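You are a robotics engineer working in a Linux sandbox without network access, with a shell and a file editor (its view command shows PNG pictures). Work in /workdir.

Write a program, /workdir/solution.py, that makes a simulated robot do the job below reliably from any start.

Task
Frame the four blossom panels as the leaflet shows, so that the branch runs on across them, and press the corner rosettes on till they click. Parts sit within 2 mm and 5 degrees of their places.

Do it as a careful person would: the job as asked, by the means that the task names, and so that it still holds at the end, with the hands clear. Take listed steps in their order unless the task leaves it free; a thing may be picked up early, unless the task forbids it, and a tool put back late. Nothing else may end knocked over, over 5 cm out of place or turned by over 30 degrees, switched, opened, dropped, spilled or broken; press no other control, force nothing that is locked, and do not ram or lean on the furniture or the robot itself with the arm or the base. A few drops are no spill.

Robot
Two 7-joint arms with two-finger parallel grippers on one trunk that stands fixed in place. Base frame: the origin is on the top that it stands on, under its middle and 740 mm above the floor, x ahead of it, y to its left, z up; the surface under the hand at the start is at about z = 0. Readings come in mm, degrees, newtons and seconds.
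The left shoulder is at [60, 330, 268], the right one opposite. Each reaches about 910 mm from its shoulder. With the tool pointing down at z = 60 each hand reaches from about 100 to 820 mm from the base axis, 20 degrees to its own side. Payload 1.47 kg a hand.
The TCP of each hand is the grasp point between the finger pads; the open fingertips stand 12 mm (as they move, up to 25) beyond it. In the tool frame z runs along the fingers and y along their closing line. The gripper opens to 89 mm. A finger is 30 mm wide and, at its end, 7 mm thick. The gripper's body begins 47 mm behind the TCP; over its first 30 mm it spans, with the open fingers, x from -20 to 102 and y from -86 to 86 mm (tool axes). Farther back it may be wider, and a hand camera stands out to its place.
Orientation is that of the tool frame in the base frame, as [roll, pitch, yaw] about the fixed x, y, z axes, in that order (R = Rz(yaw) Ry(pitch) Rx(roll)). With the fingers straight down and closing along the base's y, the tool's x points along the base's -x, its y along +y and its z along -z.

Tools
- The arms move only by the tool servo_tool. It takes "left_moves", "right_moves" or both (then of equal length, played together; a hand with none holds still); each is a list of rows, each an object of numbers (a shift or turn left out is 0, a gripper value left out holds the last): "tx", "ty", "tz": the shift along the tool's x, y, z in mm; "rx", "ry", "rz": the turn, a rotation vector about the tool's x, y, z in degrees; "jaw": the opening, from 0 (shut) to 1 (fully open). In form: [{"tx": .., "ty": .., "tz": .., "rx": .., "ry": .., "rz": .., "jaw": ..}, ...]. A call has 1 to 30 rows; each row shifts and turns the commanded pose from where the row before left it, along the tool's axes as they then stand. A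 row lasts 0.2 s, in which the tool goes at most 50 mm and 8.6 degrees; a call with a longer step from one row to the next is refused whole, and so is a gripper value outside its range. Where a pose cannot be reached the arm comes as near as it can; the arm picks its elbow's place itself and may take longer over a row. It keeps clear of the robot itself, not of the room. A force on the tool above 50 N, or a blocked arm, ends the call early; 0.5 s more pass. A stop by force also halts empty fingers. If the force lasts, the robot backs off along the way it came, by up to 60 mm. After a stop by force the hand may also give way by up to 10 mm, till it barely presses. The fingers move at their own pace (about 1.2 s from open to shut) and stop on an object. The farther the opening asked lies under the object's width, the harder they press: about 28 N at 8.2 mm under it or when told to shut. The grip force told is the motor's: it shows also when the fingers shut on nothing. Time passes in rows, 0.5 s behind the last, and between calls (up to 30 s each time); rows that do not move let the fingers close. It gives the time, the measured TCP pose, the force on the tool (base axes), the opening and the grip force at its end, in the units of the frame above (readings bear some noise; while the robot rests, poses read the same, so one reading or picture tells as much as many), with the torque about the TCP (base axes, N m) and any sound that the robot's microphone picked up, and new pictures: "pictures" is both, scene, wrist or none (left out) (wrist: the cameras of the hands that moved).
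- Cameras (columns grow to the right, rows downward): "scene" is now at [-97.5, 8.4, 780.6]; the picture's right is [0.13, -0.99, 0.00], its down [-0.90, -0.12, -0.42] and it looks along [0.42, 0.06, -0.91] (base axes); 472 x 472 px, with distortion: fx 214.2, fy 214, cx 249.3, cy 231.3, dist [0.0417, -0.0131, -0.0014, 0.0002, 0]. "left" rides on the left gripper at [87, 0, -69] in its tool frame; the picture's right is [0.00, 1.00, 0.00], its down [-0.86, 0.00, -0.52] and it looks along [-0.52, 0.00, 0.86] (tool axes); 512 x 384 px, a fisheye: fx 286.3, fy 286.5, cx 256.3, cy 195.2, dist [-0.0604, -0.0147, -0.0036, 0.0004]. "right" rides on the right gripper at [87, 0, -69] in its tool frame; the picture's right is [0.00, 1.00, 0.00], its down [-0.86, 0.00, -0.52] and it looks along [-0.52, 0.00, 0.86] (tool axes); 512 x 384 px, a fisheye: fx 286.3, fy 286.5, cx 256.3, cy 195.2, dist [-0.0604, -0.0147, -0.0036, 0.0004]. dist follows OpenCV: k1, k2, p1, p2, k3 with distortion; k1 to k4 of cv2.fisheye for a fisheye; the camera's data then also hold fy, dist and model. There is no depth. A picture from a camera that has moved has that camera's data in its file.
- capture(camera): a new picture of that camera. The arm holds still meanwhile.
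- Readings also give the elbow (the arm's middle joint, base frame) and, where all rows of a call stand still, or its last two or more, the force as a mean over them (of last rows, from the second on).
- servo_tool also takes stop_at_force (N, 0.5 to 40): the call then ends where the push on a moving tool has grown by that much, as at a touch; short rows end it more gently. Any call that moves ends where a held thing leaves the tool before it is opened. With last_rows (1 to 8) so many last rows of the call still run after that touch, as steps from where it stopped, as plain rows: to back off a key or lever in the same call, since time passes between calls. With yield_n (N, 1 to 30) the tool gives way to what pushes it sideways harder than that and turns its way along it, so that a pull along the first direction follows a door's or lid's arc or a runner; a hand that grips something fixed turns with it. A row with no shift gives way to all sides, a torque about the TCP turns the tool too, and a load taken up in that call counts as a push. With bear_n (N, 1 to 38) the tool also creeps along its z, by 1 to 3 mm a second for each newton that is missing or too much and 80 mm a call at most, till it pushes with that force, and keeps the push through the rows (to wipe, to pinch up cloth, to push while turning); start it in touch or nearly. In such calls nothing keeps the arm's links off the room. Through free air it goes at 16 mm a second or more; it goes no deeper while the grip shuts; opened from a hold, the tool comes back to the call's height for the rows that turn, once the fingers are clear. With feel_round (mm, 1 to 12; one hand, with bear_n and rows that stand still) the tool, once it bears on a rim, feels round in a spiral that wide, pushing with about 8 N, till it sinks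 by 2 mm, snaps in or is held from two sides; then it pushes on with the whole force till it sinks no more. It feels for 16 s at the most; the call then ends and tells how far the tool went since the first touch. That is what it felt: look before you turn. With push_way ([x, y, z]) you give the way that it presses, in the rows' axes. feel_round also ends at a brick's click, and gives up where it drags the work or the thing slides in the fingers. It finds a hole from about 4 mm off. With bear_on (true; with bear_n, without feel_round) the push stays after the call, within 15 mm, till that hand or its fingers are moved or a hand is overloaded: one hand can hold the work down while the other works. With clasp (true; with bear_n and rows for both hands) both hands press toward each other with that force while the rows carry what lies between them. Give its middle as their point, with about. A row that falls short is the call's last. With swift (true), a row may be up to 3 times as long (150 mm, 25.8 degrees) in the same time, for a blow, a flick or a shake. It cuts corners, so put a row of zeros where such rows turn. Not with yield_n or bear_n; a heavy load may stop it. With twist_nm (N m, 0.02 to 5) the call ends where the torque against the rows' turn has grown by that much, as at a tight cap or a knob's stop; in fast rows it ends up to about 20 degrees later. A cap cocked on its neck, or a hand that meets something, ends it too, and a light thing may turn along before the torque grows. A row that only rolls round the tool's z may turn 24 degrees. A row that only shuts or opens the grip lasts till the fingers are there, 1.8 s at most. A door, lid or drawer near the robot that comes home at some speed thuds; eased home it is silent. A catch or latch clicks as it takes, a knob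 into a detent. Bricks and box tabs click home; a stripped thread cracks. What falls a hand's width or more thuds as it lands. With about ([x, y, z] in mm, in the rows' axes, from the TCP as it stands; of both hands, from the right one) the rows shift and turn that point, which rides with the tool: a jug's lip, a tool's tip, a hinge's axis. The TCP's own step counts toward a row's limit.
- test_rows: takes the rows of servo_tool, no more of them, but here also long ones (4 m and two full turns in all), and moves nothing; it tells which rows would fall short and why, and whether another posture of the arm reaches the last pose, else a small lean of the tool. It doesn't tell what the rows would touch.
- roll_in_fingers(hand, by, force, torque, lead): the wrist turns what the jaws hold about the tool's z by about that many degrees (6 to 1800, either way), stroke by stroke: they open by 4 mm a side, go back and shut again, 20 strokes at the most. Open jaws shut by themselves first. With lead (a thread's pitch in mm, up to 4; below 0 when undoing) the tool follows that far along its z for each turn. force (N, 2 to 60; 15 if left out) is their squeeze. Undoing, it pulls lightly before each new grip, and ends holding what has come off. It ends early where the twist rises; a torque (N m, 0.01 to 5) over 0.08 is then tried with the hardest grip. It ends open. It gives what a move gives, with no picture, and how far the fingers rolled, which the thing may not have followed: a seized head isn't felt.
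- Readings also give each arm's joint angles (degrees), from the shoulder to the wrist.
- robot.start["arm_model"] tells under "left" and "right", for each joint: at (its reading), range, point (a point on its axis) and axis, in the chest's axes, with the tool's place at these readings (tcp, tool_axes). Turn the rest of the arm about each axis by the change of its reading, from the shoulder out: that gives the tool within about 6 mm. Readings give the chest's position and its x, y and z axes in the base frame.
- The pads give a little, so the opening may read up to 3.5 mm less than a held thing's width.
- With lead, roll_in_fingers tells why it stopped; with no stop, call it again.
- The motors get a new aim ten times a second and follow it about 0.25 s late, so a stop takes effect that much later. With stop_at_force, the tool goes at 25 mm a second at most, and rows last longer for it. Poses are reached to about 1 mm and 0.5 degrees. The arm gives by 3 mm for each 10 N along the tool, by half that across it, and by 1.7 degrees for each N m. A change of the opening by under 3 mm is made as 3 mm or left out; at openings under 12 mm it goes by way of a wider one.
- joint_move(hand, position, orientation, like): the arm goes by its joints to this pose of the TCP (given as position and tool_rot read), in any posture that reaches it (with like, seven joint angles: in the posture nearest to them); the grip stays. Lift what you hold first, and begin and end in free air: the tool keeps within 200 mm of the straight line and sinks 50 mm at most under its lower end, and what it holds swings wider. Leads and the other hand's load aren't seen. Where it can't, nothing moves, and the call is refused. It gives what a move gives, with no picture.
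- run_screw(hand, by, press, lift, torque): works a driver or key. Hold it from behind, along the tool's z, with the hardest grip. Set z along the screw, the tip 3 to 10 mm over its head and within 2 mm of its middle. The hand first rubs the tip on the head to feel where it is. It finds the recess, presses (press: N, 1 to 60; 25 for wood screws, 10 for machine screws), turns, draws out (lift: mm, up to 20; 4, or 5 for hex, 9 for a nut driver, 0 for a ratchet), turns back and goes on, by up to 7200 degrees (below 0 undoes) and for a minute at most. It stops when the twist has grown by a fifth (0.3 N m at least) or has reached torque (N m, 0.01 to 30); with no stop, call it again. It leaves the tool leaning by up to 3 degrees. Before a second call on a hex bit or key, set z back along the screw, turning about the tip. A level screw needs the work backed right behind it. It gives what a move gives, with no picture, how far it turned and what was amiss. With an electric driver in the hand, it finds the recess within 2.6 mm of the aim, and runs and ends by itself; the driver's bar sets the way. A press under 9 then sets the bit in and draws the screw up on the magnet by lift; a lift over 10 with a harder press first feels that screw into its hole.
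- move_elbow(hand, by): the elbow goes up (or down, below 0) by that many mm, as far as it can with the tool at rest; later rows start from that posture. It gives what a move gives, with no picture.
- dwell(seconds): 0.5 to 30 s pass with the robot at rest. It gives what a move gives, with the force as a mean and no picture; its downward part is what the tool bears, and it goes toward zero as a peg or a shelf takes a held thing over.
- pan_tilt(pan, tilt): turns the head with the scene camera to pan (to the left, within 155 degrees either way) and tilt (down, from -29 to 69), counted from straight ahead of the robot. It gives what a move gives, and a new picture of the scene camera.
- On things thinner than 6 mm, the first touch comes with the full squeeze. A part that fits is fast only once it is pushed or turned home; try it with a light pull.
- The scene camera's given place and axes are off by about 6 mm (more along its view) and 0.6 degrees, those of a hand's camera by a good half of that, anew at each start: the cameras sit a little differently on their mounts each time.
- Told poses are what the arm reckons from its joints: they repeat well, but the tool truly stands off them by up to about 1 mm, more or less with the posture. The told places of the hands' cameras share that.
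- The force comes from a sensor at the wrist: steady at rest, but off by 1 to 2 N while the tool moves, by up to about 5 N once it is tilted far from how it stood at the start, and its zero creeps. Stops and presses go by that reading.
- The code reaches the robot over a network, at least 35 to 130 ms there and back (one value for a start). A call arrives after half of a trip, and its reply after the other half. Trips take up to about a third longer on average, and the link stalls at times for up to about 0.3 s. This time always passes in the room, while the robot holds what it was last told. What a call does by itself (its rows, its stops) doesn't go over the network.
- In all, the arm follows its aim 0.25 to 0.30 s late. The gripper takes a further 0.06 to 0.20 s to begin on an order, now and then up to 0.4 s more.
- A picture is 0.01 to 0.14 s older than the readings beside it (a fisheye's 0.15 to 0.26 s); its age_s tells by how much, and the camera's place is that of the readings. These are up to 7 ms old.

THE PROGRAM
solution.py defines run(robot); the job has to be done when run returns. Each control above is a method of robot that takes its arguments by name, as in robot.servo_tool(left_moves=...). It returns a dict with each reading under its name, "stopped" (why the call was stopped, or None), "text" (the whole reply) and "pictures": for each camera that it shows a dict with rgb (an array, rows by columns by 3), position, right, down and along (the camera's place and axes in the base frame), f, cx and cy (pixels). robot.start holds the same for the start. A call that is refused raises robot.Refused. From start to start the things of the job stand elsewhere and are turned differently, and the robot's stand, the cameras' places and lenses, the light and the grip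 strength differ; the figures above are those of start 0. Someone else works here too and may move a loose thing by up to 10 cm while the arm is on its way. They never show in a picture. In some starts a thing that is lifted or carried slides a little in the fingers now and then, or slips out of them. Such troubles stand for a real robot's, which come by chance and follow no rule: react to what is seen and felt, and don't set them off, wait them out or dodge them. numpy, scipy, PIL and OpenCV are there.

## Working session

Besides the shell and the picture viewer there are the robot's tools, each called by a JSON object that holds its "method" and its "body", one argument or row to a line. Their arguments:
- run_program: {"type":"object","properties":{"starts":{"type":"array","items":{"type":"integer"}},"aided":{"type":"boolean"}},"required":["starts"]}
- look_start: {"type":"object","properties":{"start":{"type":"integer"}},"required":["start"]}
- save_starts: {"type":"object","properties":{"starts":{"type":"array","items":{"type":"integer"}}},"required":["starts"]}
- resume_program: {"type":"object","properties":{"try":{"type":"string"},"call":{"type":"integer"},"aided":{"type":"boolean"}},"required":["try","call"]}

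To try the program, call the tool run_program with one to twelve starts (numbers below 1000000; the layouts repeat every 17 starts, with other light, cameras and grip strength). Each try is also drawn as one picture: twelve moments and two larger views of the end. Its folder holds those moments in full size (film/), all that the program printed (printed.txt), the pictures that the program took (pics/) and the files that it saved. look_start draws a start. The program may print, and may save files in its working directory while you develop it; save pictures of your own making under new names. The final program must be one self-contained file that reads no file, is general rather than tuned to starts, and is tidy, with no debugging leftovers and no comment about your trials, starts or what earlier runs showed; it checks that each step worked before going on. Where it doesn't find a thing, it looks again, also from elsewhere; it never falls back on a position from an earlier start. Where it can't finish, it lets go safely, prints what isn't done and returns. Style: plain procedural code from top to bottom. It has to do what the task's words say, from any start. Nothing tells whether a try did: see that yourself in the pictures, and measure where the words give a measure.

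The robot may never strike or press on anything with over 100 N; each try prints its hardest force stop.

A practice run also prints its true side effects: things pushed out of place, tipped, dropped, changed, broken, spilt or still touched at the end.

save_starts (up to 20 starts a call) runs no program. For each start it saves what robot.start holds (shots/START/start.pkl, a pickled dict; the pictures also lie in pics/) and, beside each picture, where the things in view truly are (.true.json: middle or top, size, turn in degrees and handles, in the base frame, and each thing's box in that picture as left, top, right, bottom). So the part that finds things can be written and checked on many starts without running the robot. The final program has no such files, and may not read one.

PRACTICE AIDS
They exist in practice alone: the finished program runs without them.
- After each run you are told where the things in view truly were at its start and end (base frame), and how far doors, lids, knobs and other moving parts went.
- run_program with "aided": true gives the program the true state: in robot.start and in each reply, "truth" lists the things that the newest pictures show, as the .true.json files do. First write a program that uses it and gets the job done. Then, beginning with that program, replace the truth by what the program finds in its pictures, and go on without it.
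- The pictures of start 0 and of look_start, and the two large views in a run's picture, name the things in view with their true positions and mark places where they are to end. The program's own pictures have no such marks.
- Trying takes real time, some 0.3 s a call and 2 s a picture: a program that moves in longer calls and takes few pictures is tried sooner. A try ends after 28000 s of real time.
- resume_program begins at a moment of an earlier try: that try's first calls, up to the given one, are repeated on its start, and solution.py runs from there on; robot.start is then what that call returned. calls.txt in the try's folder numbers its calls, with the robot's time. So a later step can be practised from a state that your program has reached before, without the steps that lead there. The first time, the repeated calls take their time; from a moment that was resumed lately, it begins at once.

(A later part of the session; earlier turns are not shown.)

View /workdir/runs/032_start207/film.png

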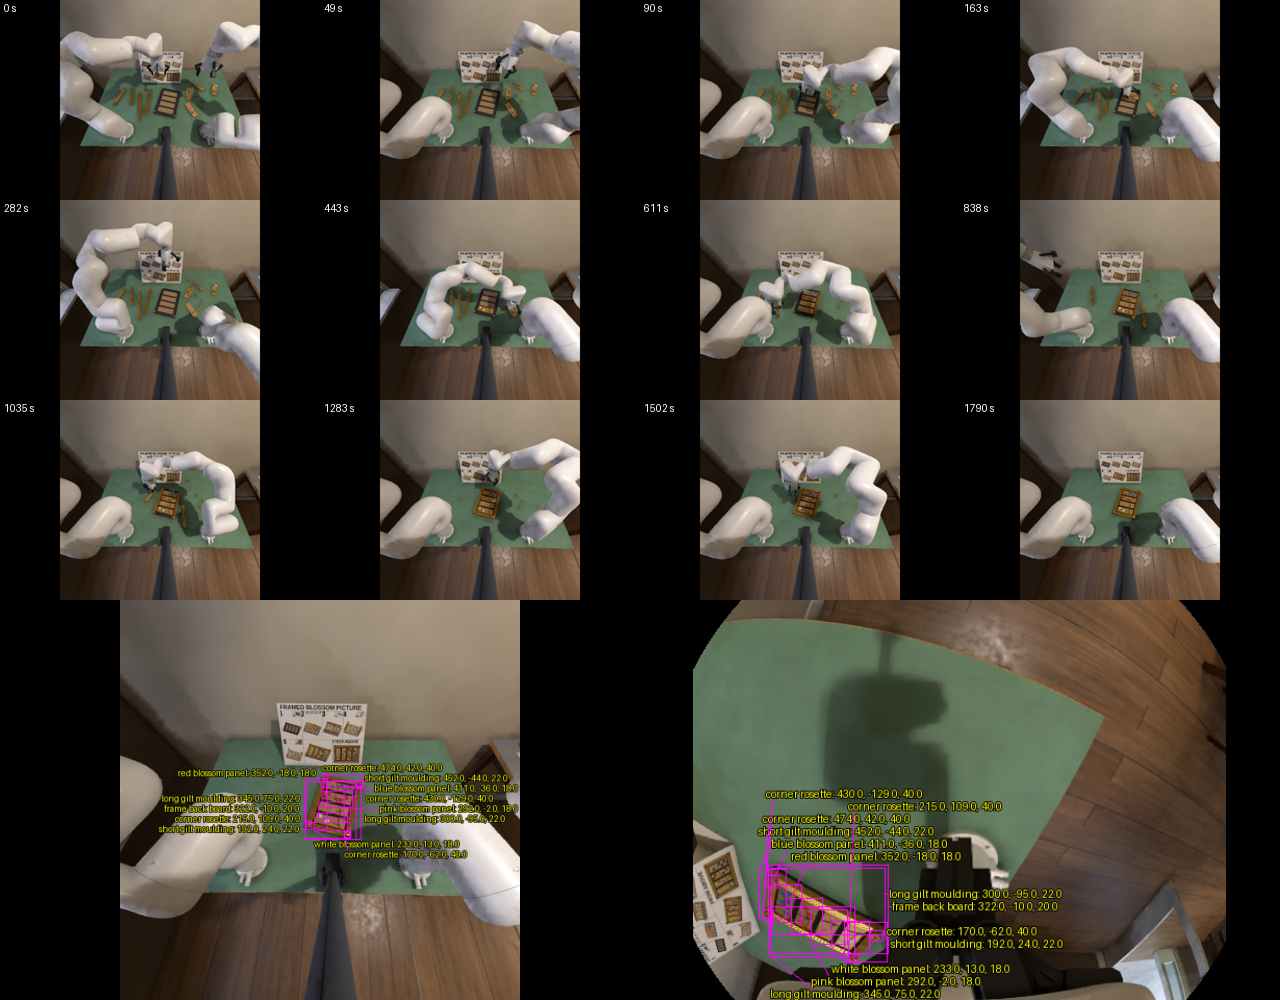

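```bash
cd /workdir && mkdir -p dev && cat > dev/chk.py <<'EOF'
import numpy as np,sys
# board(x,y,a); 4 panels; 4 mouldings (long, short, long, short); 4 rosettes
D={
204:[(265,78,-93),(270,171,18,-93),(267,109,18,-93),(265,48,18,-93),(259,-14,18,-93),(354,73,22,-93),(259,-56,22,177),(177,83,22,-93),(273,212,22,-3),(347,-60,40),(184,216,40),(360,208,40),(171,-51,40)],
205:[(331,149,-90),(332,243,18,-90),(331,180,18,-90),(332,118,18,-90),(328,56,18,-90),(420,149,22,-90),(330,15,22,180),(243,150,22,-90),(331,284,22,0),(419,283,40),(243,16,40),(243,284,40),(419,15,40)],
206:[(341,109,26),(425,150,18,-154),(369,122,18,-154),(314,95,18,-154),(256,70,18,-154),(380,29,22,26),(461,167,22,-64),(302,188,22,26),(220,50,22,116),(259,-29,40),(182,129,40),(423,246,40),(500,88,40)],
207:[(322,-10,-14.5),(233,13,18,-15),(292,-2,18,-14),(352,-18,18,-14),(411,-36,18,-14),(300,-95,22,-14),(452,-44,22,76),(345,75,22,165),(192,24,22,76),(170,-62,40),(474,42,40),(215,109,40),(430,-129,40)],
208:[(275,-46,-1),(369,-47,18,179),(307,-46,18,179),(245,-46,18,179),(183,-43,18,179),(277,42,22,-1),(410,-48,22,-91),(275,-135,22,-1),(141,-44,22,89),(408,-136,40),(143,44,40),(140,-132,40),(411,40,40)],
209:[(365,200,-174),(458,209,18,-174),(396,204,18,-174),(335,197,18,-174),(273,193,18,-174),(356,288,22,6),(231,187,22,-84),(374,112,22,6),(499,214,22,-85),(507,126,40),(241,99,40),(490,301,40),(223,275,40)],
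210:[(393,242,-2),(300,245,18,-2),(362,242,18,-2),(424,241,18,-2),(486,236,18,-2),(390,153,22,-2),(527,238,22,-92),(396,330,22,-2),(259,247,22,88),(524,149,40),(256,159,40),(530,325,40),(262,334,40)],
211:[(236,-115,153),(153,-73,18,-27),(209,-101,18,-27),(264,-129,18,-27),(318,-160,18,-27),(277,-36,22,-27),(355,-176,22,-117),(196,-193,22,-27),(116,-54,22,63),(157,25,40),(76,-131,40),(315,-254,40),(395,-98,40)],
212:[(338,-42,-88),(335,51,18,-88),(337,-11,18,-88),(340,-73,18,-88),(338,-136,18,-88),(250,-45,22,92),(342,-176,22,2),(426,-39,22,92),(334,92,22,-178),(254,-179,40),(422,94,40),(246,89,40),(430,-174,40)],
213:[(336,271,91),(333,363,18,-89),(335,302,18,-89),(337,240,18,-89),(335,178,18,-89),(424,272,22,-89),(338,137,22,1),(247,269,22,91),(333,405,22,-179),(245,403,40),(421,407,40),(426,139,40),(250,135,40)],
214:[(450,140,-140),(522,199,18,-140),(473,160,18,-140),(427,120,18,-140),(377,82,18,-140),(393,207,22,40),(553,226,22,130),(506,72,22,40),(347,54,22,-50),(496,293,40),(291,121,40),(609,158,40),(404,-14,40)],
215:[(330,-35,-93),(335,59,18,-93),(332,-4,18,-93),(330,-66,18,-93),(323,-128,18,-93),(242,-31,22,-93),(336,99,22,-3),(419,-39,22,-93),(324,-168,22,177),(249,104,40),(425,95,40),(236,-164,40),(412,-173,40)],
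}
exec(open('/workdir/dev/chk_more.py').read())
for s,L in D.items():
    bx,by,_=L[0]; a=np.radians(L[2][3])
    best=None
    for da in np.radians(np.arange(-.6,.61,.1)):
        c,n=np.cos(a+da),np.sin(a+da)
        P=np.array([[(p[0]-bx)*c+(p[1]-by)*n,-(p[0]-bx)*n+(p[1]-by)*c] for p in L[1:]])
        T=np.array([[-93,0],[-31,0],[31,0],[93,-2.5]]+[[0,88.3*np.sign(P[4,1])],[134.2*np.sign(P[5,0]),0],[0,88.3*np.sign(P[6,1])],[134.2*np.sign(P[7,0]),0]]+[[134*np.sign(p[0]),88*np.sign(p[1])] for p in P[8:]])
        e=np.linalg.norm(P-T,axis=1)
        if best is None or (e**2).sum()<best[0]: best=((e**2).sum(),e,T)
    ang=max(abs((p[3]-L[0][2]+45)%90-45) for p in L[1:9])
    same=max(abs((p[3]-L[1][3]+180)%360-180) for p in L[1:5])
    print(s,'max off mm %.1f'%best[1].max(),'max deg %.1f'%ang,'panels same way',same<3,'distinct places',len({tuple(t) for t in best[2]})==12,'z',sorted({p[2] for p in L[1:]}))
EOF
touch dev/chk_more.py; python3 dev/chk.py; ls runs/032_start207/film
```

```text
204 max off mm 1.8 max deg 0.0 panels same way True distinct places True z [18, 22, 40]
205 max off mm 1.2 max deg 0.0 panels same way True distinct places True z [18, 22, 40]
206 max off mm 1.0 max deg 0.0 panels same way True distinct places True z [18, 22, 40]
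207 max off mm 1.1 max deg 0.5 panels same way True distinct places True z [18, 22, 40]
208 max off mm 1.4 max deg 0.0 panels same way True distinct places True z [18, 22, 40]
209 max off mm 0.9 max deg 1.0 panels same way True distinct places True z [18, 22, 40]
210 max off mm 1.1 max deg 0.0 panels same way True distinct places True z [18, 22, 40]
211 max off mm 1.2 max deg 0.0 panels same way True distinct places True z [18, 22, 40]
212 max off mm 1.1 max deg 0.0 panels same way True distinct places True z [18, 22, 40]
213 max off mm 1.6 max deg 0.0 panels same way True distinct places True z [18, 22, 40]
214 max off mm 0.9 max deg 0.0 panels same way True distinct places True z [18, 22, 40]
215 max off mm 1.5 max deg 0.0 panels same way True distinct places True z [18, 22, 40]
00_0s.png
01_49s.png
02_90s.png
03_163s.png
04_282s.png
05_443s.png
06_611s.png
07_838s.png
08_1035s.png
09_1283s.png
10_1502s.png
11_1790s.png
```

View /workdir/runs/032_start215/film.png

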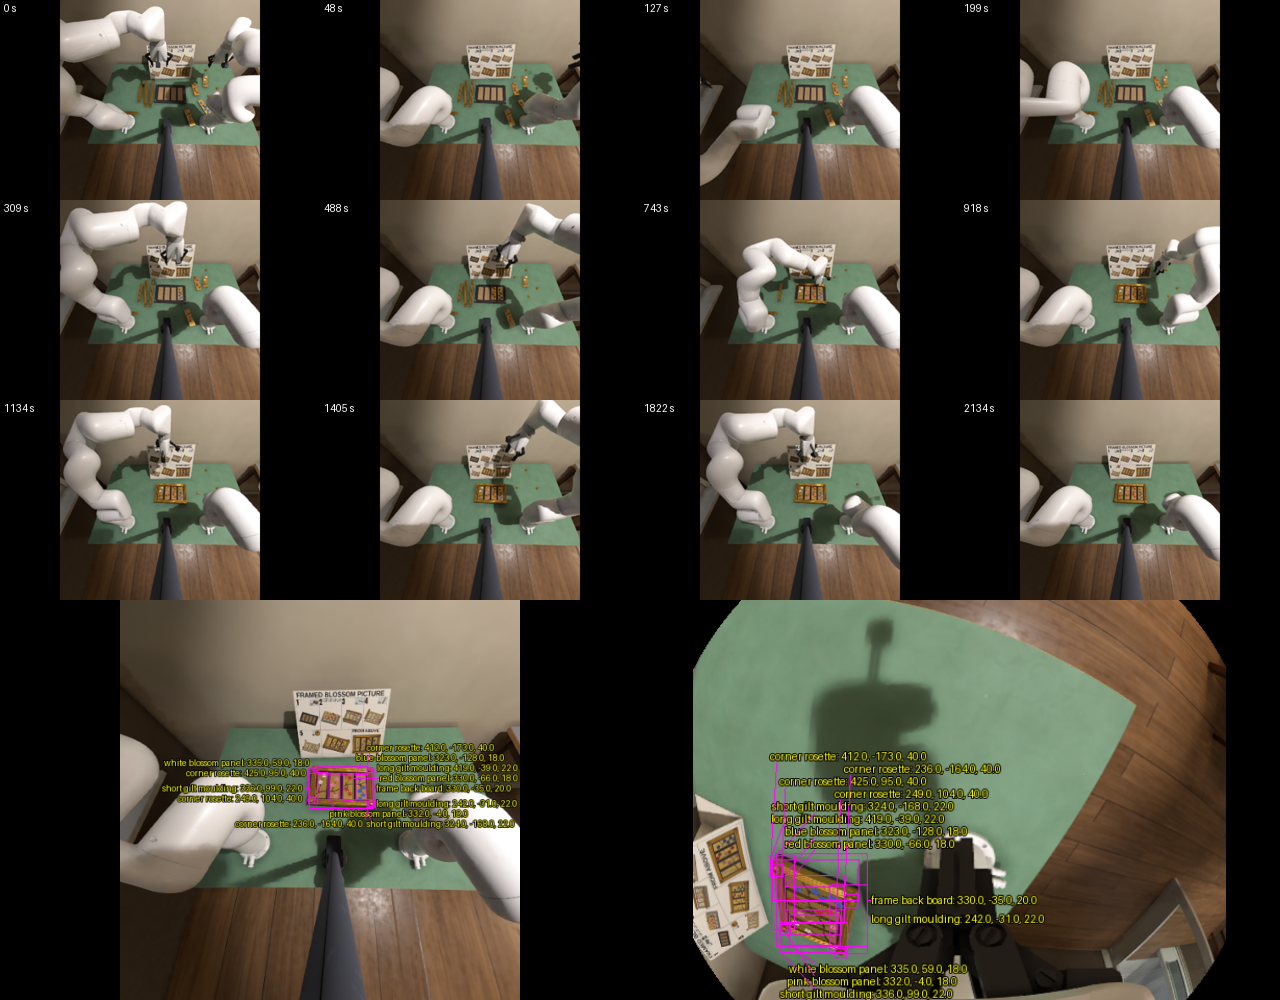

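{"method": "run_program", "body": {
  "starts": [216,217,218,219,220,1227,3404,5112,7793,20458,61001,345678]
}}

```text
start 216: the program ran to its end; ended at 796 s after 574 calls; force stops 0; side effects: none; picture: runs/033_start216/film.png
truly, at the start (base frame, mm): frame back board middle [266.0, 99.0, 20.0], turned 32.0 degrees; white blossom panel middle [597.0, -146.0, 9.0], turned 119.0 degrees; pink blossom panel middle [333.0, -168.0, 9.0], turned -139.0 degrees; red blossom panel middle [541.0, -361.0, 9.0], turned 13.0 degrees; blue blossom panel middle [284.0, -416.0, 9.0], turned 108.0 degrees; long gilt moulding middle [391.0, 296.0, 10.0], turned 3.0 degrees; short gilt moulding middle [357.0, 429.0, 10.0], turned -3.0 degrees; long gilt moulding middle [395.0, 365.0, 10.0], turned 5.0 degrees; short gilt moulding middle [394.0, 571.0, 10.0], turned -108.0 degrees; corner rosette middle [532.0, -32.0, 8.0], turned 167.0 degrees; corner rosette middle [174.0, -169.0, 8.0], turned 6.0 degrees; corner rosette middle [365.0, -322.0, 8.0], turned -50.0 degrees; corner rosette middle [287.0, -289.0, 8.0], turned -18.0 degrees; leaflet middle [661.0, 148.0, 133.0], turned -90.0 degrees
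truly, at the end (base frame, mm): frame back board middle [266.0, 100.0, 20.0], turned 32.0 degrees; white blossom panel middle [345.0, 150.0, 18.0], turned -148.0 degrees; pink blossom panel middle [293.0, 116.0, 18.0], turned -148.0 degrees; red blossom panel middle [240.0, 83.0, 18.0], turned -148.0 degrees; blue blossom panel middle [185.0, 53.0, 18.0], turned -148.0 degrees; long gilt moulding middle [313.0, 25.0, 22.0], turned 32.0 degrees; short gilt moulding middle [380.0, 171.0, 22.0], turned -58.0 degrees; long gilt moulding middle [219.0, 175.0, 22.0], turned 32.0 degrees; short gilt moulding middle [152.0, 30.0, 22.0], turned 122.0 degrees; corner rosette middle [198.0, -45.0, 40.0], turned -148.0 degrees; corner rosette middle [426.0, 96.0, 40.0], turned 32.0 degrees; corner rosette middle [106.0, 104.0, 40.0], turned -13.0 degrees; corner rosette middle [333.0, 246.0, 40.0], turned 32.0 degrees
Trouble: the rosette is not where it was

start 217: the program ran to its end; ended at 693 s after 506 calls; force stops 0; side effects: none; picture: runs/033_start217/film.png
truly, at the start (base frame, mm): frame back board middle [367.0, 66.0, 20.0], turned 79.0 degrees; white blossom panel middle [348.0, -322.0, 9.0], turned -151.0 degrees; pink blossom panel middle [150.0, 36.0, 9.0], turned -156.0 degrees; red blossom panel middle [414.0, -192.0, 9.0], turned 96.0 degrees; blue blossom panel middle [184.0, -204.0, 9.0], turned -73.0 degrees; long gilt moulding middle [280.0, 470.0, 10.0], turned -168.0 degrees; short gilt moulding middle [330.0, 316.0, 10.0], turned 0.0 degrees; long gilt moulding middle [319.0, 269.0, 10.0], turned 3.0 degrees; short gilt moulding middle [265.0, 389.0, 10.0], turned -176.0 degrees; corner rosette middle [244.0,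 -365.0, 8.0], turned -44.0 degrees; corner rosette middle [528.0, -373.0, 8.0], turned 68.0 degrees; corner rosette middle [153.0, -76.0, 8.0], turned -15.0 degrees; corner rosette middle [332.0, -497.0, 8.0], turned 125.0 degrees; leaflet middle [607.0, 7.0, 133.0], turned -90.0 degrees
truly, at the end (base frame, mm): frame back board middle [368.0, 65.0, 20.0], turned 79.0 degrees; white blossom panel middle [386.0, 156.0, 18.0], turned -101.0 degrees; pink blossom panel middle [373.0, 95.0, 18.0], turned -101.0 degrees; red blossom panel middle [362.0, 35.0, 18.0], turned -101.0 degrees; blue blossom panel middle [347.0, -25.0, 18.0], turned -101.0 degrees; long gilt moulding middle [454.0, 48.0, 22.0], turned 79.0 degrees; short gilt moulding middle [342.0, -66.0, 22.0], turned -11.0 degrees; long gilt moulding middle [281.0, 82.0, 22.0], turned -101.0 degrees; short gilt moulding middle [393.0, 197.0, 22.0], turned 169.0 degrees; corner rosette middle [307.0, 214.0, 40.0], turned 124.0 degrees; corner rosette middle [480.0, 180.0, 40.0], turned 125.0 degrees; corner rosette middle [256.0, -49.0, 40.0], turned -12.0 degrees; corner rosette middle [428.0, -83.0, 40.0], turned 168.0 degrees

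start 218: the program ran to its end; ended at 721 s after 529 calls; force stops 0; side effects: none; picture: runs/033_start218/film.png
truly, at the start (base frame, mm): frame back board middle [357.0, 242.0, 20.0], turned 116.0 degrees; white blossom panel middle [211.0, -124.0, 9.0], turned -158.0 degrees; pink blossom panel middle [245.0, 39.0, 9.0], turned -139.0 degrees; red blossom panel middle [377.0, -127.0, 9.0], turned 31.0 degrees; blue blossom panel middle [76.0, 140.0, 9.0], turned -23.0 degrees; long gilt moulding middle [578.0, 284.0, 10.0], turned -50.0 degrees; short gilt moulding middle [761.0, 499.0, 10.0], turned -73.0 degrees; long gilt moulding middle [558.0, 400.0, 10.0], turned 142.0 degrees; short gilt moulding middle [700.0, 376.0, 10.0], turned -57.0 degrees; corner rosette middle [302.0, -291.0, 8.0], turned 56.0 degrees; corner rosette middle [45.0, -125.0, 8.0], turned 105.0 degrees; corner rosette middle [76.0, -53.0, 8.0], turned -77.0 degrees; corner rosette middle [137.0, -2.0, 8.0], turned 173.0 degrees; leaflet middle [650.0, -13.0, 133.0], turned -135.0 degrees
truly, at the end (base frame, mm): frame back board middle [354.0, 241.0, 20.0], turned 116.0 degrees; white blossom panel middle [315.0, 325.0, 18.0], turned -64.0 degrees; pink blossom panel middle [341.0, 269.0, 18.0], turned -64.0 degrees; red blossom panel middle [369.0, 213.0, 18.0], turned -64.0 degrees; blue blossom panel middle [393.0, 156.0, 18.0], turned -64.0 degrees; long gilt moulding middle [434.0, 279.0, 22.0], turned -64.0 degrees; short gilt moulding middle [296.0, 362.0, 22.0], turned -154.0 degrees; long gilt moulding middle [275.0, 203.0, 22.0], turned 116.0 degrees; short gilt moulding middle [412.0, 120.0, 22.0], turned 26.0 degrees; corner rosette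 middle [333.0, 82.0, 40.0], turned 115.0 degrees; corner rosette middle [376.0, 400.0, 40.0], turned -151.0 degrees; corner rosette middle [217.0, 324.0, 40.0], turned -149.0 degrees; corner rosette middle [492.0, 158.0, 40.0], turned 161.0 degrees

start 219: the program ran to its end; ended at 5497 s after 2803 calls; force stops 0; side effects: none; picture: runs/033_start219/film.png
truly, at the start (base frame, mm): frame back board middle [341.0, -5.0, 20.0], turned 95.0 degrees; white blossom panel middle [531.0, -380.0, 9.0], turned -176.0 degrees; pink blossom panel middle [391.0, -473.0, 9.0], turned 73.0 degrees; red blossom panel middle [502.0, -66.0, 9.0], turned 9.0 degrees; blue blossom panel middle [353.0, -299.0, 9.0], turned -63.0 degrees; long gilt moulding middle [351.0, 207.0, 10.0], turned 3.0 degrees; short gilt moulding middle [397.0, 327.0, 10.0], turned 0.0 degrees; long gilt moulding middle [400.0, 274.0, 10.0], turned 0.0 degrees; short gilt moulding middle [366.0, 390.0, 10.0], turned 178.0 degrees; corner rosette middle [232.0, -442.0, 8.0], turned 106.0 degrees; corner rosette middle [129.0, -18.0, 8.0], turned 51.0 degrees; corner rosette middle [529.0, -233.0, 8.0], turned -69.0 degrees; corner rosette middle [478.0, -194.0, 8.0], turned -89.0 degrees; leaflet middle [667.0, 84.0, 133.0], turned -91.0 degrees
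truly, at the end (base frame, mm): frame back board middle [342.0, -5.0, 20.0], turned 95.0 degrees; white blossom panel middle [334.0, 88.0, 18.0], turned -85.0 degrees; pink blossom panel middle [340.0, 26.0, 18.0], turned -85.0 degrees; red blossom panel middle [345.0, -36.0, 18.0], turned -85.0 degrees; blue blossom panel middle [347.0, -98.0, 18.0], turned -85.0 degrees; long gilt moulding middle [254.0, -13.0, 22.0], turned -85.0 degrees; short gilt moulding middle [481.0, -440.0, 12.0], turned 150.0 degrees; long gilt moulding middle [430.0, 3.0, 22.0], turned -85.0 degrees; short gilt moulding middle [366.0, 390.0, 10.0], turned 178.0 degrees; corner rosette middle [232.0, -442.0, 8.0], turned 106.0 degrees; corner rosette middle [129.0, -18.0, 8.0], turned 51.0 degrees; corner rosette middle [529.0, -233.0, 8.0], turned -69.0 degrees; corner rosette middle [478.0, -194.0, 8.0], turned -89.0 degrees
Trouble: stopped in row 6 (left hand): the held thing left the tool; the commanded pose is now the measured one
Trouble: stopped in row 5 (right hand): the held thing left the tool; the commanded pose is now the measured one
Not done: 2 of 2 short parts are not in place.
Not done: 4 of 4 rosette parts are not in place.

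start 220: the program ran to its end; ended at 818 s after 612 calls; force stops 0; side effects: none; picture: runs/033_start220/film.png
truly, at the start (base frame, mm): frame back board middle [276.0, 19.0, 20.0], turned -12.0 degrees; white blossom panel middle [482.0, -297.0, 9.0], turned 94.0 degrees; pink blossom panel middle [210.0, -188.0, 9.0], turned -89.0 degrees; red blossom panel middle [616.0, -153.0, 9.0], turned 79.0 degrees; blue blossom panel middle [248.0, -408.0, 9.0], turned -166.0 degrees; long gilt moulding middle [397.0, 197.0, 10.0], turned 174.0 degrees; short gilt moulding middle [423.0, 337.0, 10.0], turned 3.0 degrees; long gilt moulding middle [399.0, 262.0, 10.0], turned 2.0 degrees; short gilt moulding middle [379.0, 442.0, 10.0], turned -148.0 degrees; corner rosette middle [405.0, -507.0, 8.0], turned -136.0 degrees; corner rosette middle [370.0, -277.0, 8.0], turned 0.0 degrees; corner rosette middle [380.0, -422.0, 8.0], turned -114.0 degrees; corner rosette middle [555.0, -413.0, 8.0], turned 9.0 degrees; leaflet middle [664.0, 113.0, 133.0], turned -91.0 degrees
truly, at the end (base frame, mm): frame back board middle [276.0, 19.0, 20.0], turned -12.0 degrees; white blossom panel middle [185.0, 38.0, 18.0], turned -12.0 degrees; pink blossom panel middle [245.0, 25.0, 18.0], turned -12.0 degrees; red blossom panel middle [306.0, 12.0, 18.0], turned -12.0 degrees; blue blossom panel middle [367.0, -3.0, 18.0], turned -12.0 degrees; long gilt moulding middle [258.0, -68.0, 22.0], turned 168.0 degrees; short gilt moulding middle [408.0, -9.0, 22.0], turned -102.0 degrees; long gilt moulding middle [294.0, 105.0, 22.0], turned -12.0 degrees; short gilt moulding middle [145.0, 46.0, 22.0], turned 78.0 degrees; corner rosette middle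 [163.0, 132.0, 40.0], turned -57.0 degrees; corner rosette middle [389.0, -95.0, 40.0], turned 34.0 degrees; corner rosette middle [425.0, 77.0, 40.0], turned -57.0 degrees; corner rosette middle [127.0, -40.0, 40.0], turned 34.0 degrees
Trouble: the panel is not where it was

start 1227: the program ran to its end; ended at 1014 s after 667 calls; force stops 0; side effects: none; picture: runs/033_start1227/film.png
truly, at the start (base frame, mm): frame back board middle [331.0, -13.0, 20.0], turned -14.0 degrees; white blossom panel middle [477.0, -487.0, 9.0], turned -111.0 degrees; pink blossom panel middle [250.0, -224.0, 9.0], turned -62.0 degrees; red blossom panel middle [425.0, -218.0, 9.0], turned 87.0 degrees; blue blossom panel middle [526.0, -329.0, 9.0], turned 129.0 degrees; long gilt moulding middle [341.0, 179.0, 10.0], turned -3.0 degrees; short gilt moulding middle [385.0, 464.0, 10.0], turned -17.0 degrees; long gilt moulding middle [297.0, 254.0, 10.0], turned 8.0 degrees; short gilt moulding middle [394.0, 349.0, 10.0], turned 8.0 degrees; corner rosette middle [282.0, -312.0, 8.0], turned -149.0 degrees; corner rosette middle [408.0, -291.0, 8.0], turned 89.0 degrees; corner rosette middle [600.0, -229.0, 8.0], turned -73.0 degrees; corner rosette middle [349.0, -346.0, 8.0], turned -58.0 degrees; leaflet middle [663.0, 58.0, 133.0], turned -90.0 degrees
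truly, at the end (base frame, mm): frame back board middle [331.0, -13.0, 20.0], turned -13.0 degrees; white blossom panel middle [241.0, 8.0, 18.0], turned -13.0 degrees; pink blossom panel middle [301.0, -7.0, 18.0], turned -13.0 degrees; red blossom panel middle [360.0, -20.0, 18.0], turned -13.0 degrees; blue blossom panel middle [420.0, -38.0, 18.0], turned -13.0 degrees; long gilt moulding middle [310.0, -99.0, 22.0], turned -13.0 degrees; short gilt moulding middle [200.0, 18.0, 22.0], turned -103.0 degrees; long gilt moulding middle [351.0, 73.0, 22.0], turned 167.0 degrees; short gilt moulding middle [461.0, -44.0, 22.0], turned -103.0 degrees; corner rosette middle [180.0, -68.0, 40.0], turned -150.0 degrees; corner rosette middle [481.0, 41.0, 40.0], turned 120.0 degrees; corner rosette middle [221.0, 103.0, 40.0], turned -12.0 degrees; corner rosette middle [440.0, -130.0, 40.0], turned -58.0 degrees
Trouble: the fingers missed the panel

start 3404: the program ran to its end; ended at 854 s after 618 calls; force stops 0; side effects: none; picture: runs/033_start3404/film.png
truly, at the start (base frame, mm): frame back board middle [284.0, -49.0, 20.0], turned -1.0 degrees; white blossom panel middle [650.0, -335.0, 9.0], turned -147.0 degrees; pink blossom panel middle [169.0, -242.0, 9.0], turned -176.0 degrees; red blossom panel middle [286.0, -576.0, 9.0], turned -104.0 degrees; blue blossom panel middle [92.0, -539.0, 9.0], turned 147.0 degrees; long gilt moulding middle [401.0, 115.0, 10.0], turned 1.0 degrees; short gilt moulding middle [404.0, 258.0, 10.0], turned 4.0 degrees; long gilt moulding middle [379.0, 164.0, 10.0], turned -2.0 degrees; short gilt moulding middle [348.0, 380.0, 10.0], turned -3.0 degrees; corner rosette middle [348.0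, -206.0, 8.0], turned -88.0 degrees; corner rosette middle [337.0, -466.0, 8.0], turned -90.0 degrees; corner rosette middle [135.0, -412.0, 8.0], turned 130.0 degrees; corner rosette middle [351.0, -291.0, 8.0], turned 53.0 degrees; leaflet middle [667.0, -20.0, 133.0], turned -92.0 degrees
truly, at the end (base frame, mm): frame back board middle [284.0, -50.0, 20.0], turned -1.0 degrees; white blossom panel middle [377.0, -50.0, 18.0], turned 179.0 degrees; pink blossom panel middle [315.0, -50.0, 18.0], turned 179.0 degrees; red blossom panel middle [253.0, -50.0, 18.0], turned 179.0 degrees; blue blossom panel middle [191.0, -46.0, 18.0], turned 179.0 degrees; long gilt moulding middle [285.0, 38.0, 22.0], turned -1.0 degrees; short gilt moulding middle [418.0, -51.0, 22.0], turned -91.0 degrees; long gilt moulding middle [282.0, -138.0, 22.0], turned -1.0 degrees; short gilt moulding middle [150.0, -48.0, 22.0], turned -91.0 degrees; corner rosette middle [419.0, 37.0, 40.0], turned -45.0 degrees; corner rosette middle [149.0, -136.0, 40.0], turned -1.0 degrees; corner rosette middle [417.0, -139.0, 40.0], turned 178.0 degrees; corner rosette middle [151.0, 40.0, 40.0], turned 134.0 degrees

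start 5112: the program ran to its end; ended at 781 s after 587 calls; force stops 0; side effects: none; picture: runs/033_start5112/film.png
truly, at the start (base frame, mm): frame back board middle [266.0, 99.0, 20.0], turned 32.0 degrees; white blossom panel middle [597.0, -146.0, 9.0], turned 119.0 degrees; pink blossom panel middle [333.0, -168.0, 9.0], turned -139.0 degrees; red blossom panel middle [541.0, -361.0, 9.0], turned 13.0 degrees; blue blossom panel middle [284.0, -416.0, 9.0], turned 108.0 degrees; long gilt moulding middle [391.0, 296.0, 10.0], turned 3.0 degrees; short gilt moulding middle [357.0, 429.0, 10.0], turned -3.0 degrees; long gilt moulding middle [395.0, 365.0, 10.0], turned 5.0 degrees; short gilt moulding middle [394.0, 571.0, 10.0], turned -108.0 degrees; corner rosette middle [532.0, -32.0, 8.0], turned 167.0 degrees; corner rosette middle [174.0, -169.0, 8.0], turned 6.0 degrees; corner rosette middle [365.0, -322.0, 8.0], turned -50.0 degrees; corner rosette middle [287.0, -289.0, 8.0], turned -18.0 degrees; leaflet middle [661.0, 148.0, 133.0], turned -90.0 degrees
truly, at the end (base frame, mm): frame back board middle [267.0, 98.0, 20.0], turned 32.0 degrees; white blossom panel middle [346.0, 147.0, 18.0], turned -149.0 degrees; pink blossom panel middle [293.0, 114.0, 18.0], turned -148.0 degrees; red blossom panel middle [241.0, 81.0, 18.0], turned -148.0 degrees; blue blossom panel middle [186.0, 52.0, 18.0], turned -148.0 degrees; long gilt moulding middle [313.0, 23.0, 22.0], turned 31.0 degrees; short gilt moulding middle [381.0, 169.0, 22.0], turned -58.0 degrees; long gilt moulding middle [221.0, 173.0, 22.0], turned 32.0 degrees; short gilt moulding middle [153.0, 28.0, 22.0], turned 122.0 degrees; corner rosette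 middle [199.0, -47.0, 40.0], turned -103.0 degrees; corner rosette middle [427.0, 94.0, 40.0], turned 32.0 degrees; corner rosette middle [107.0, 103.0, 40.0], turned 33.0 degrees; corner rosette middle [335.0, 244.0, 40.0], turned 31.0 degrees
Trouble: the panel is not where it was

start 7793: the program ran to its end; ended at 2301 s after 1440 calls; force stops 0; side effects: none; picture: runs/033_start7793/film.png
truly, at the start (base frame, mm): frame back board middle [236.0, -114.0, 20.0], turned 153.0 degrees; white blossom panel middle [668.0, -325.0, 9.0], turned 80.0 degrees; pink blossom panel middle [253.0, -321.0, 9.0], turned -80.0 degrees; red blossom panel middle [458.0, -376.0, 9.0], turned 76.0 degrees; blue blossom panel middle [190.0, -489.0, 9.0], turned 166.0 degrees; long gilt moulding middle [389.0, 90.0, 10.0], turned -8.0 degrees; short gilt moulding middle [357.0, 235.0, 10.0], turned -2.0 degrees; long gilt moulding middle [388.0, 160.0, 10.0], turned 4.0 degrees; short gilt moulding middle [274.0, 385.0, 10.0], turned -134.0 degrees; corner rosette middle [446.0, -286.0, 8.0], turned 33.0 degrees; corner rosette middle [294.0, -480.0, 8.0], turned 82.0 degrees; corner rosette middle [271.0, -403.0, 8.0], turned -9.0 degrees; corner rosette middle [263.0, -543.0, 8.0], turned -142.0 degrees; leaflet middle [659.0, 16.0, 133.0], turned -90.0 degrees
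truly, at the end (base frame, mm): frame back board middle [236.0, -114.0, 20.0], turned 153.0 degrees; white blossom panel middle [668.0, -325.0, 9.0], turned 80.0 degrees; pink blossom panel middle [253.0, -321.0, 9.0], turned -80.0 degrees; red blossom panel middle [458.0, -376.0, 9.0], turned 76.0 degrees; blue blossom panel middle [272.0, -434.0, 23.0], turned -122.0 degrees; long gilt moulding middle [389.0, 90.0, 10.0], turned -8.0 degrees; short gilt moulding middle [357.0, 235.0, 10.0], turned -2.0 degrees; long gilt moulding middle [388.0, 160.0, 10.0], turned 4.0 degrees; short gilt moulding middle [274.0, 385.0, 10.0], turned -134.0 degrees; corner rosette middle [446.0, -286.0, 8.0], turned 33.0 degrees; corner rosette middle [294.0, -480.0, 8.0], turned 82.0 degrees; corner rosette middle [271.0, -403.0, 8.0], turned -9.0 degrees; corner rosette middle [263.0, -543.0, 8.0], turned -142.0 degrees
Trouble: stopped in row 9 (right hand): the held thing left the tool; the commanded pose is now the measured one
Trouble: the panel that fell is not to be seen
Trouble: the panel that fell is not to be seen
Trouble: the panel that fell is not to be seen
Trouble: the panel that fell is not to be seen
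Trouble: the panel that fell is not to be seen
Trouble: the panel that fell is not to be seen
Trouble: the panel that fell is not to be seen
Trouble: the panel that fell is not to be seen
Trouble: the panel that fell is not to be seen
Trouble: the panel that fell is not to be seen
Trouble: the panel that fell is not to be seen
Trouble: the panel that fell is not to be seen
Trouble: the panel that fell is not to be seen
Trouble: the panel that fell is not to be seen
Not done: 4 of 4 panel parts are not in place.
Not done: 2 of 2 long parts are not in place.
Not done: 2 of 2 short parts are not in place.
Not done: 4 of 4 rosette parts are not in place.

start 20458: the program ran to its end; ended at 1740 s after 1625 calls; force stops 0; side effects: none; picture: runs/033_start20458/film.png
truly, at the start (base frame, mm): frame back board middle [236.0, -114.0, 20.0], turned 153.0 degrees; white blossom panel middle [668.0, -325.0, 9.0], turned 80.0 degrees; pink blossom panel middle [253.0, -321.0, 9.0], turned -80.0 degrees; red blossom panel middle [458.0, -376.0, 9.0], turned 76.0 degrees; blue blossom panel middle [190.0, -489.0, 9.0], turned 166.0 degrees; long gilt moulding middle [389.0, 90.0, 10.0], turned -8.0 degrees; short gilt moulding middle [357.0, 235.0, 10.0], turned -2.0 degrees; long gilt moulding middle [388.0, 160.0, 10.0], turned 4.0 degrees; short gilt moulding middle [274.0, 385.0, 10.0], turned -134.0 degrees; corner rosette middle [446.0, -286.0, 8.0], turned 33.0 degrees; corner rosette middle [294.0, -480.0, 8.0], turned 82.0 degrees; corner rosette middle [271.0, -403.0, 8.0], turned -9.0 degrees; corner rosette middle [263.0, -543.0, 8.0], turned -142.0 degrees; leaflet middle [659.0, 16.0, 133.0], turned -90.0 degrees
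truly, at the end (base frame, mm): frame back board middle [236.0, -114.0, 20.0], turned 153.0 degrees; white blossom panel middle [154.0, -72.0, 18.0], turned -27.0 degrees; pink blossom panel middle [209.0, -100.0, 18.0], turned -27.0 degrees; red blossom panel middle [264.0, -128.0, 18.0], turned -27.0 degrees; blue blossom panel middle [318.0, -159.0, 18.0], turned -27.0 degrees; long gilt moulding middle [277.0, -36.0, 22.0], turned -27.0 degrees; short gilt moulding middle [356.0, -176.0, 22.0], turned -117.0 degrees; long gilt moulding middle [196.0, -193.0, 22.0], turned -27.0 degrees; short gilt moulding middle [117.0, -53.0, 22.0], turned 63.0 degrees; corner rosette middle [157.0, 25.0, 40.0], turned 108.0 degrees; corner rosette middle [77.0, -131.0, 40.0], turned 16.0 degrees; corner rosette middle [315.0, -254.0, 40.0], turned 18.0 degrees; corner rosette middle [396.0, -97.0, 40.0], turned -72.0 degrees
Trouble: stopped in row 5 (right hand): the held thing left the tool; the commanded pose is now the measured one
Trouble: stopped in row 5 (right hand): the held thing left the tool; the commanded pose is now the measured one
Trouble: stopped in row 5 (right hand): the held thing left the tool; the commanded pose is now the measured one
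Trouble: stopped in row 5 (right hand): the held thing left the tool; the commanded pose is now the measured one

start 61001: the program ran to its end; ended at 1546 s after 1038 calls; force stops 0; side effects: none; picture: runs/033_start61001/film.png
truly, at the start (base frame, mm): frame back board middle [365.0, 200.0, 20.0], turned -175.0 degrees; white blossom panel middle [615.0, -208.0, 9.0], turned 96.0 degrees; pink blossom panel middle [285.0, -39.0, 9.0], turned -160.0 degrees; red blossom panel middle [534.0, -98.0, 9.0], turned 94.0 degrees; blue blossom panel middle [487.0, -381.0, 9.0], turned 95.0 degrees; long gilt moulding middle [406.0, 528.0, 10.0], turned -6.0 degrees; short gilt moulding middle [366.0, 425.0, 10.0], turned -2.0 degrees; long gilt moulding middle [356.0, 360.0, 10.0], turned -2.0 degrees; short gilt moulding middle [397.0, 469.0, 10.0], turned 0.0 degrees; corner rosette middle [203.0, -300.0, 8.0], turned 91.0 degrees; corner rosette middle [340.0, -227.0, 8.0], turned 11.0 degrees; corner rosette middle [207.0, -119.0, 8.0], turned 35.0 degrees; corner rosette middle [229.0, -186.0, 8.0], turned 45.0 degrees; leaflet middle [666.0, 169.0, 133.0], turned -90.0 degrees
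truly, at the end (base frame, mm): frame back board middle [364.0, 200.0, 20.0], turned -174.0 degrees; white blossom panel middle [457.0, 210.0, 18.0], turned -174.0 degrees; pink blossom panel middle [395.0, 203.0, 18.0], turned -174.0 degrees; red blossom panel middle [334.0, 196.0, 18.0], turned -174.0 degrees; blue blossom panel middle [272.0, 193.0, 18.0], turned -174.0 degrees; long gilt moulding middle [356.0, 288.0, 22.0], turned 6.0 degrees; short gilt moulding middle [498.0, 214.0, 22.0], turned -84.0 degrees; long gilt moulding middle [374.0, 112.0, 22.0], turned 6.0 degrees; short gilt moulding middle [231.0, 187.0, 22.0], turned -84.0 degrees; corner rosette middle [489.0, 301.0, 40.0], turned 140.0 degrees; corner rosette middle [240.0, 99.0, 40.0], turned 142.0 degrees; corner rosette middle [507.0, 126.0, 40.0], turned -84.0 degrees; corner rosette middle [222.0, 274.0, 40.0], turned -81.0 degrees
Trouble: the panel has slipped out of the fingers
Trouble: the panel is not where it was
Trouble: stopped in row 5 (left hand): the held thing left the tool; the commanded pose is now the measured one
Trouble: stopped in row 9 (left hand): the held thing left the tool; the commanded pose is now the measured one
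Trouble: stopped in row 7 (right hand): the held thing left the tool; the commanded pose is now the measured one

start 345678: the program ran to its end; ended at 901 s after 698 calls; force stops 0; side effects: none; picture: runs/033_start345678/film.png
truly, at the start (base frame, mm): frame back board middle [266.0, 78.0, 20.0], turned -93.0 degrees; white blossom panel middle [507.0, -244.0, 9.0], turned -65.0 degrees; pink blossom panel middle [294.0, -148.0, 9.0], turned -101.0 degrees; red blossom panel middle [458.0, 55.0, 9.0], turned -4.0 degrees; blue blossom panel middle [487.0, -407.0, 9.0], turned 150.0 degrees; long gilt moulding middle [302.0, 278.0, 10.0], turned -3.0 degrees; short gilt moulding middle [351.0, 408.0, 10.0], turned 180.0 degrees; long gilt moulding middle [274.0, 360.0, 10.0], turned -3.0 degrees; short gilt moulding middle [339.0, 559.0, 10.0], turned 98.0 degrees; corner rosette middle [270.0, -314.0, 8.0], turned 31.0 degrees; corner rosette middle [63.0, -172.0, 8.0], turned -54.0 degrees; corner rosette middle [159.0, -206.0, 8.0], turned -160.0 degrees; corner rosette middle [331.0, -226.0, 8.0], turned 110.0 degrees; leaflet middle [665.0, 125.0, 133.0], turned -89.0 degrees
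truly, at the end (base frame, mm): frame back board middle [264.0, 77.0, 20.0], turned -93.0 degrees; white blossom panel middle [270.0, 170.0, 18.0], turned -93.0 degrees; pink blossom panel middle [266.0, 108.0, 18.0], turned -93.0 degrees; red blossom panel middle [264.0, 47.0, 18.0], turned -93.0 degrees; blue blossom panel middle [257.0, -15.0, 18.0], turned -93.0 degrees; long gilt moulding middle [353.0, 72.0, 22.0], turned -93.0 degrees; short gilt moulding middle [257.0, -57.0, 22.0], turned 177.0 degrees; long gilt moulding middle [176.0, 82.0, 22.0], turned -93.0 degrees; short gilt moulding middle [272.0, 211.0, 22.0], turned -3.0 degrees; corner rosette middle [345.0, -61.0, 40.0], turned 41.0 degrees; corner rosette middle [184.0, 216.0, 40.0], turned -92.0 degrees; corner rosette middle [360.0, 206.0, 40.0], turned 131.0 degrees; corner rosette middle [169.0, -52.0, 40.0], turned 86.0 degrees
Trouble: the panel has slipped out of the fingers
```

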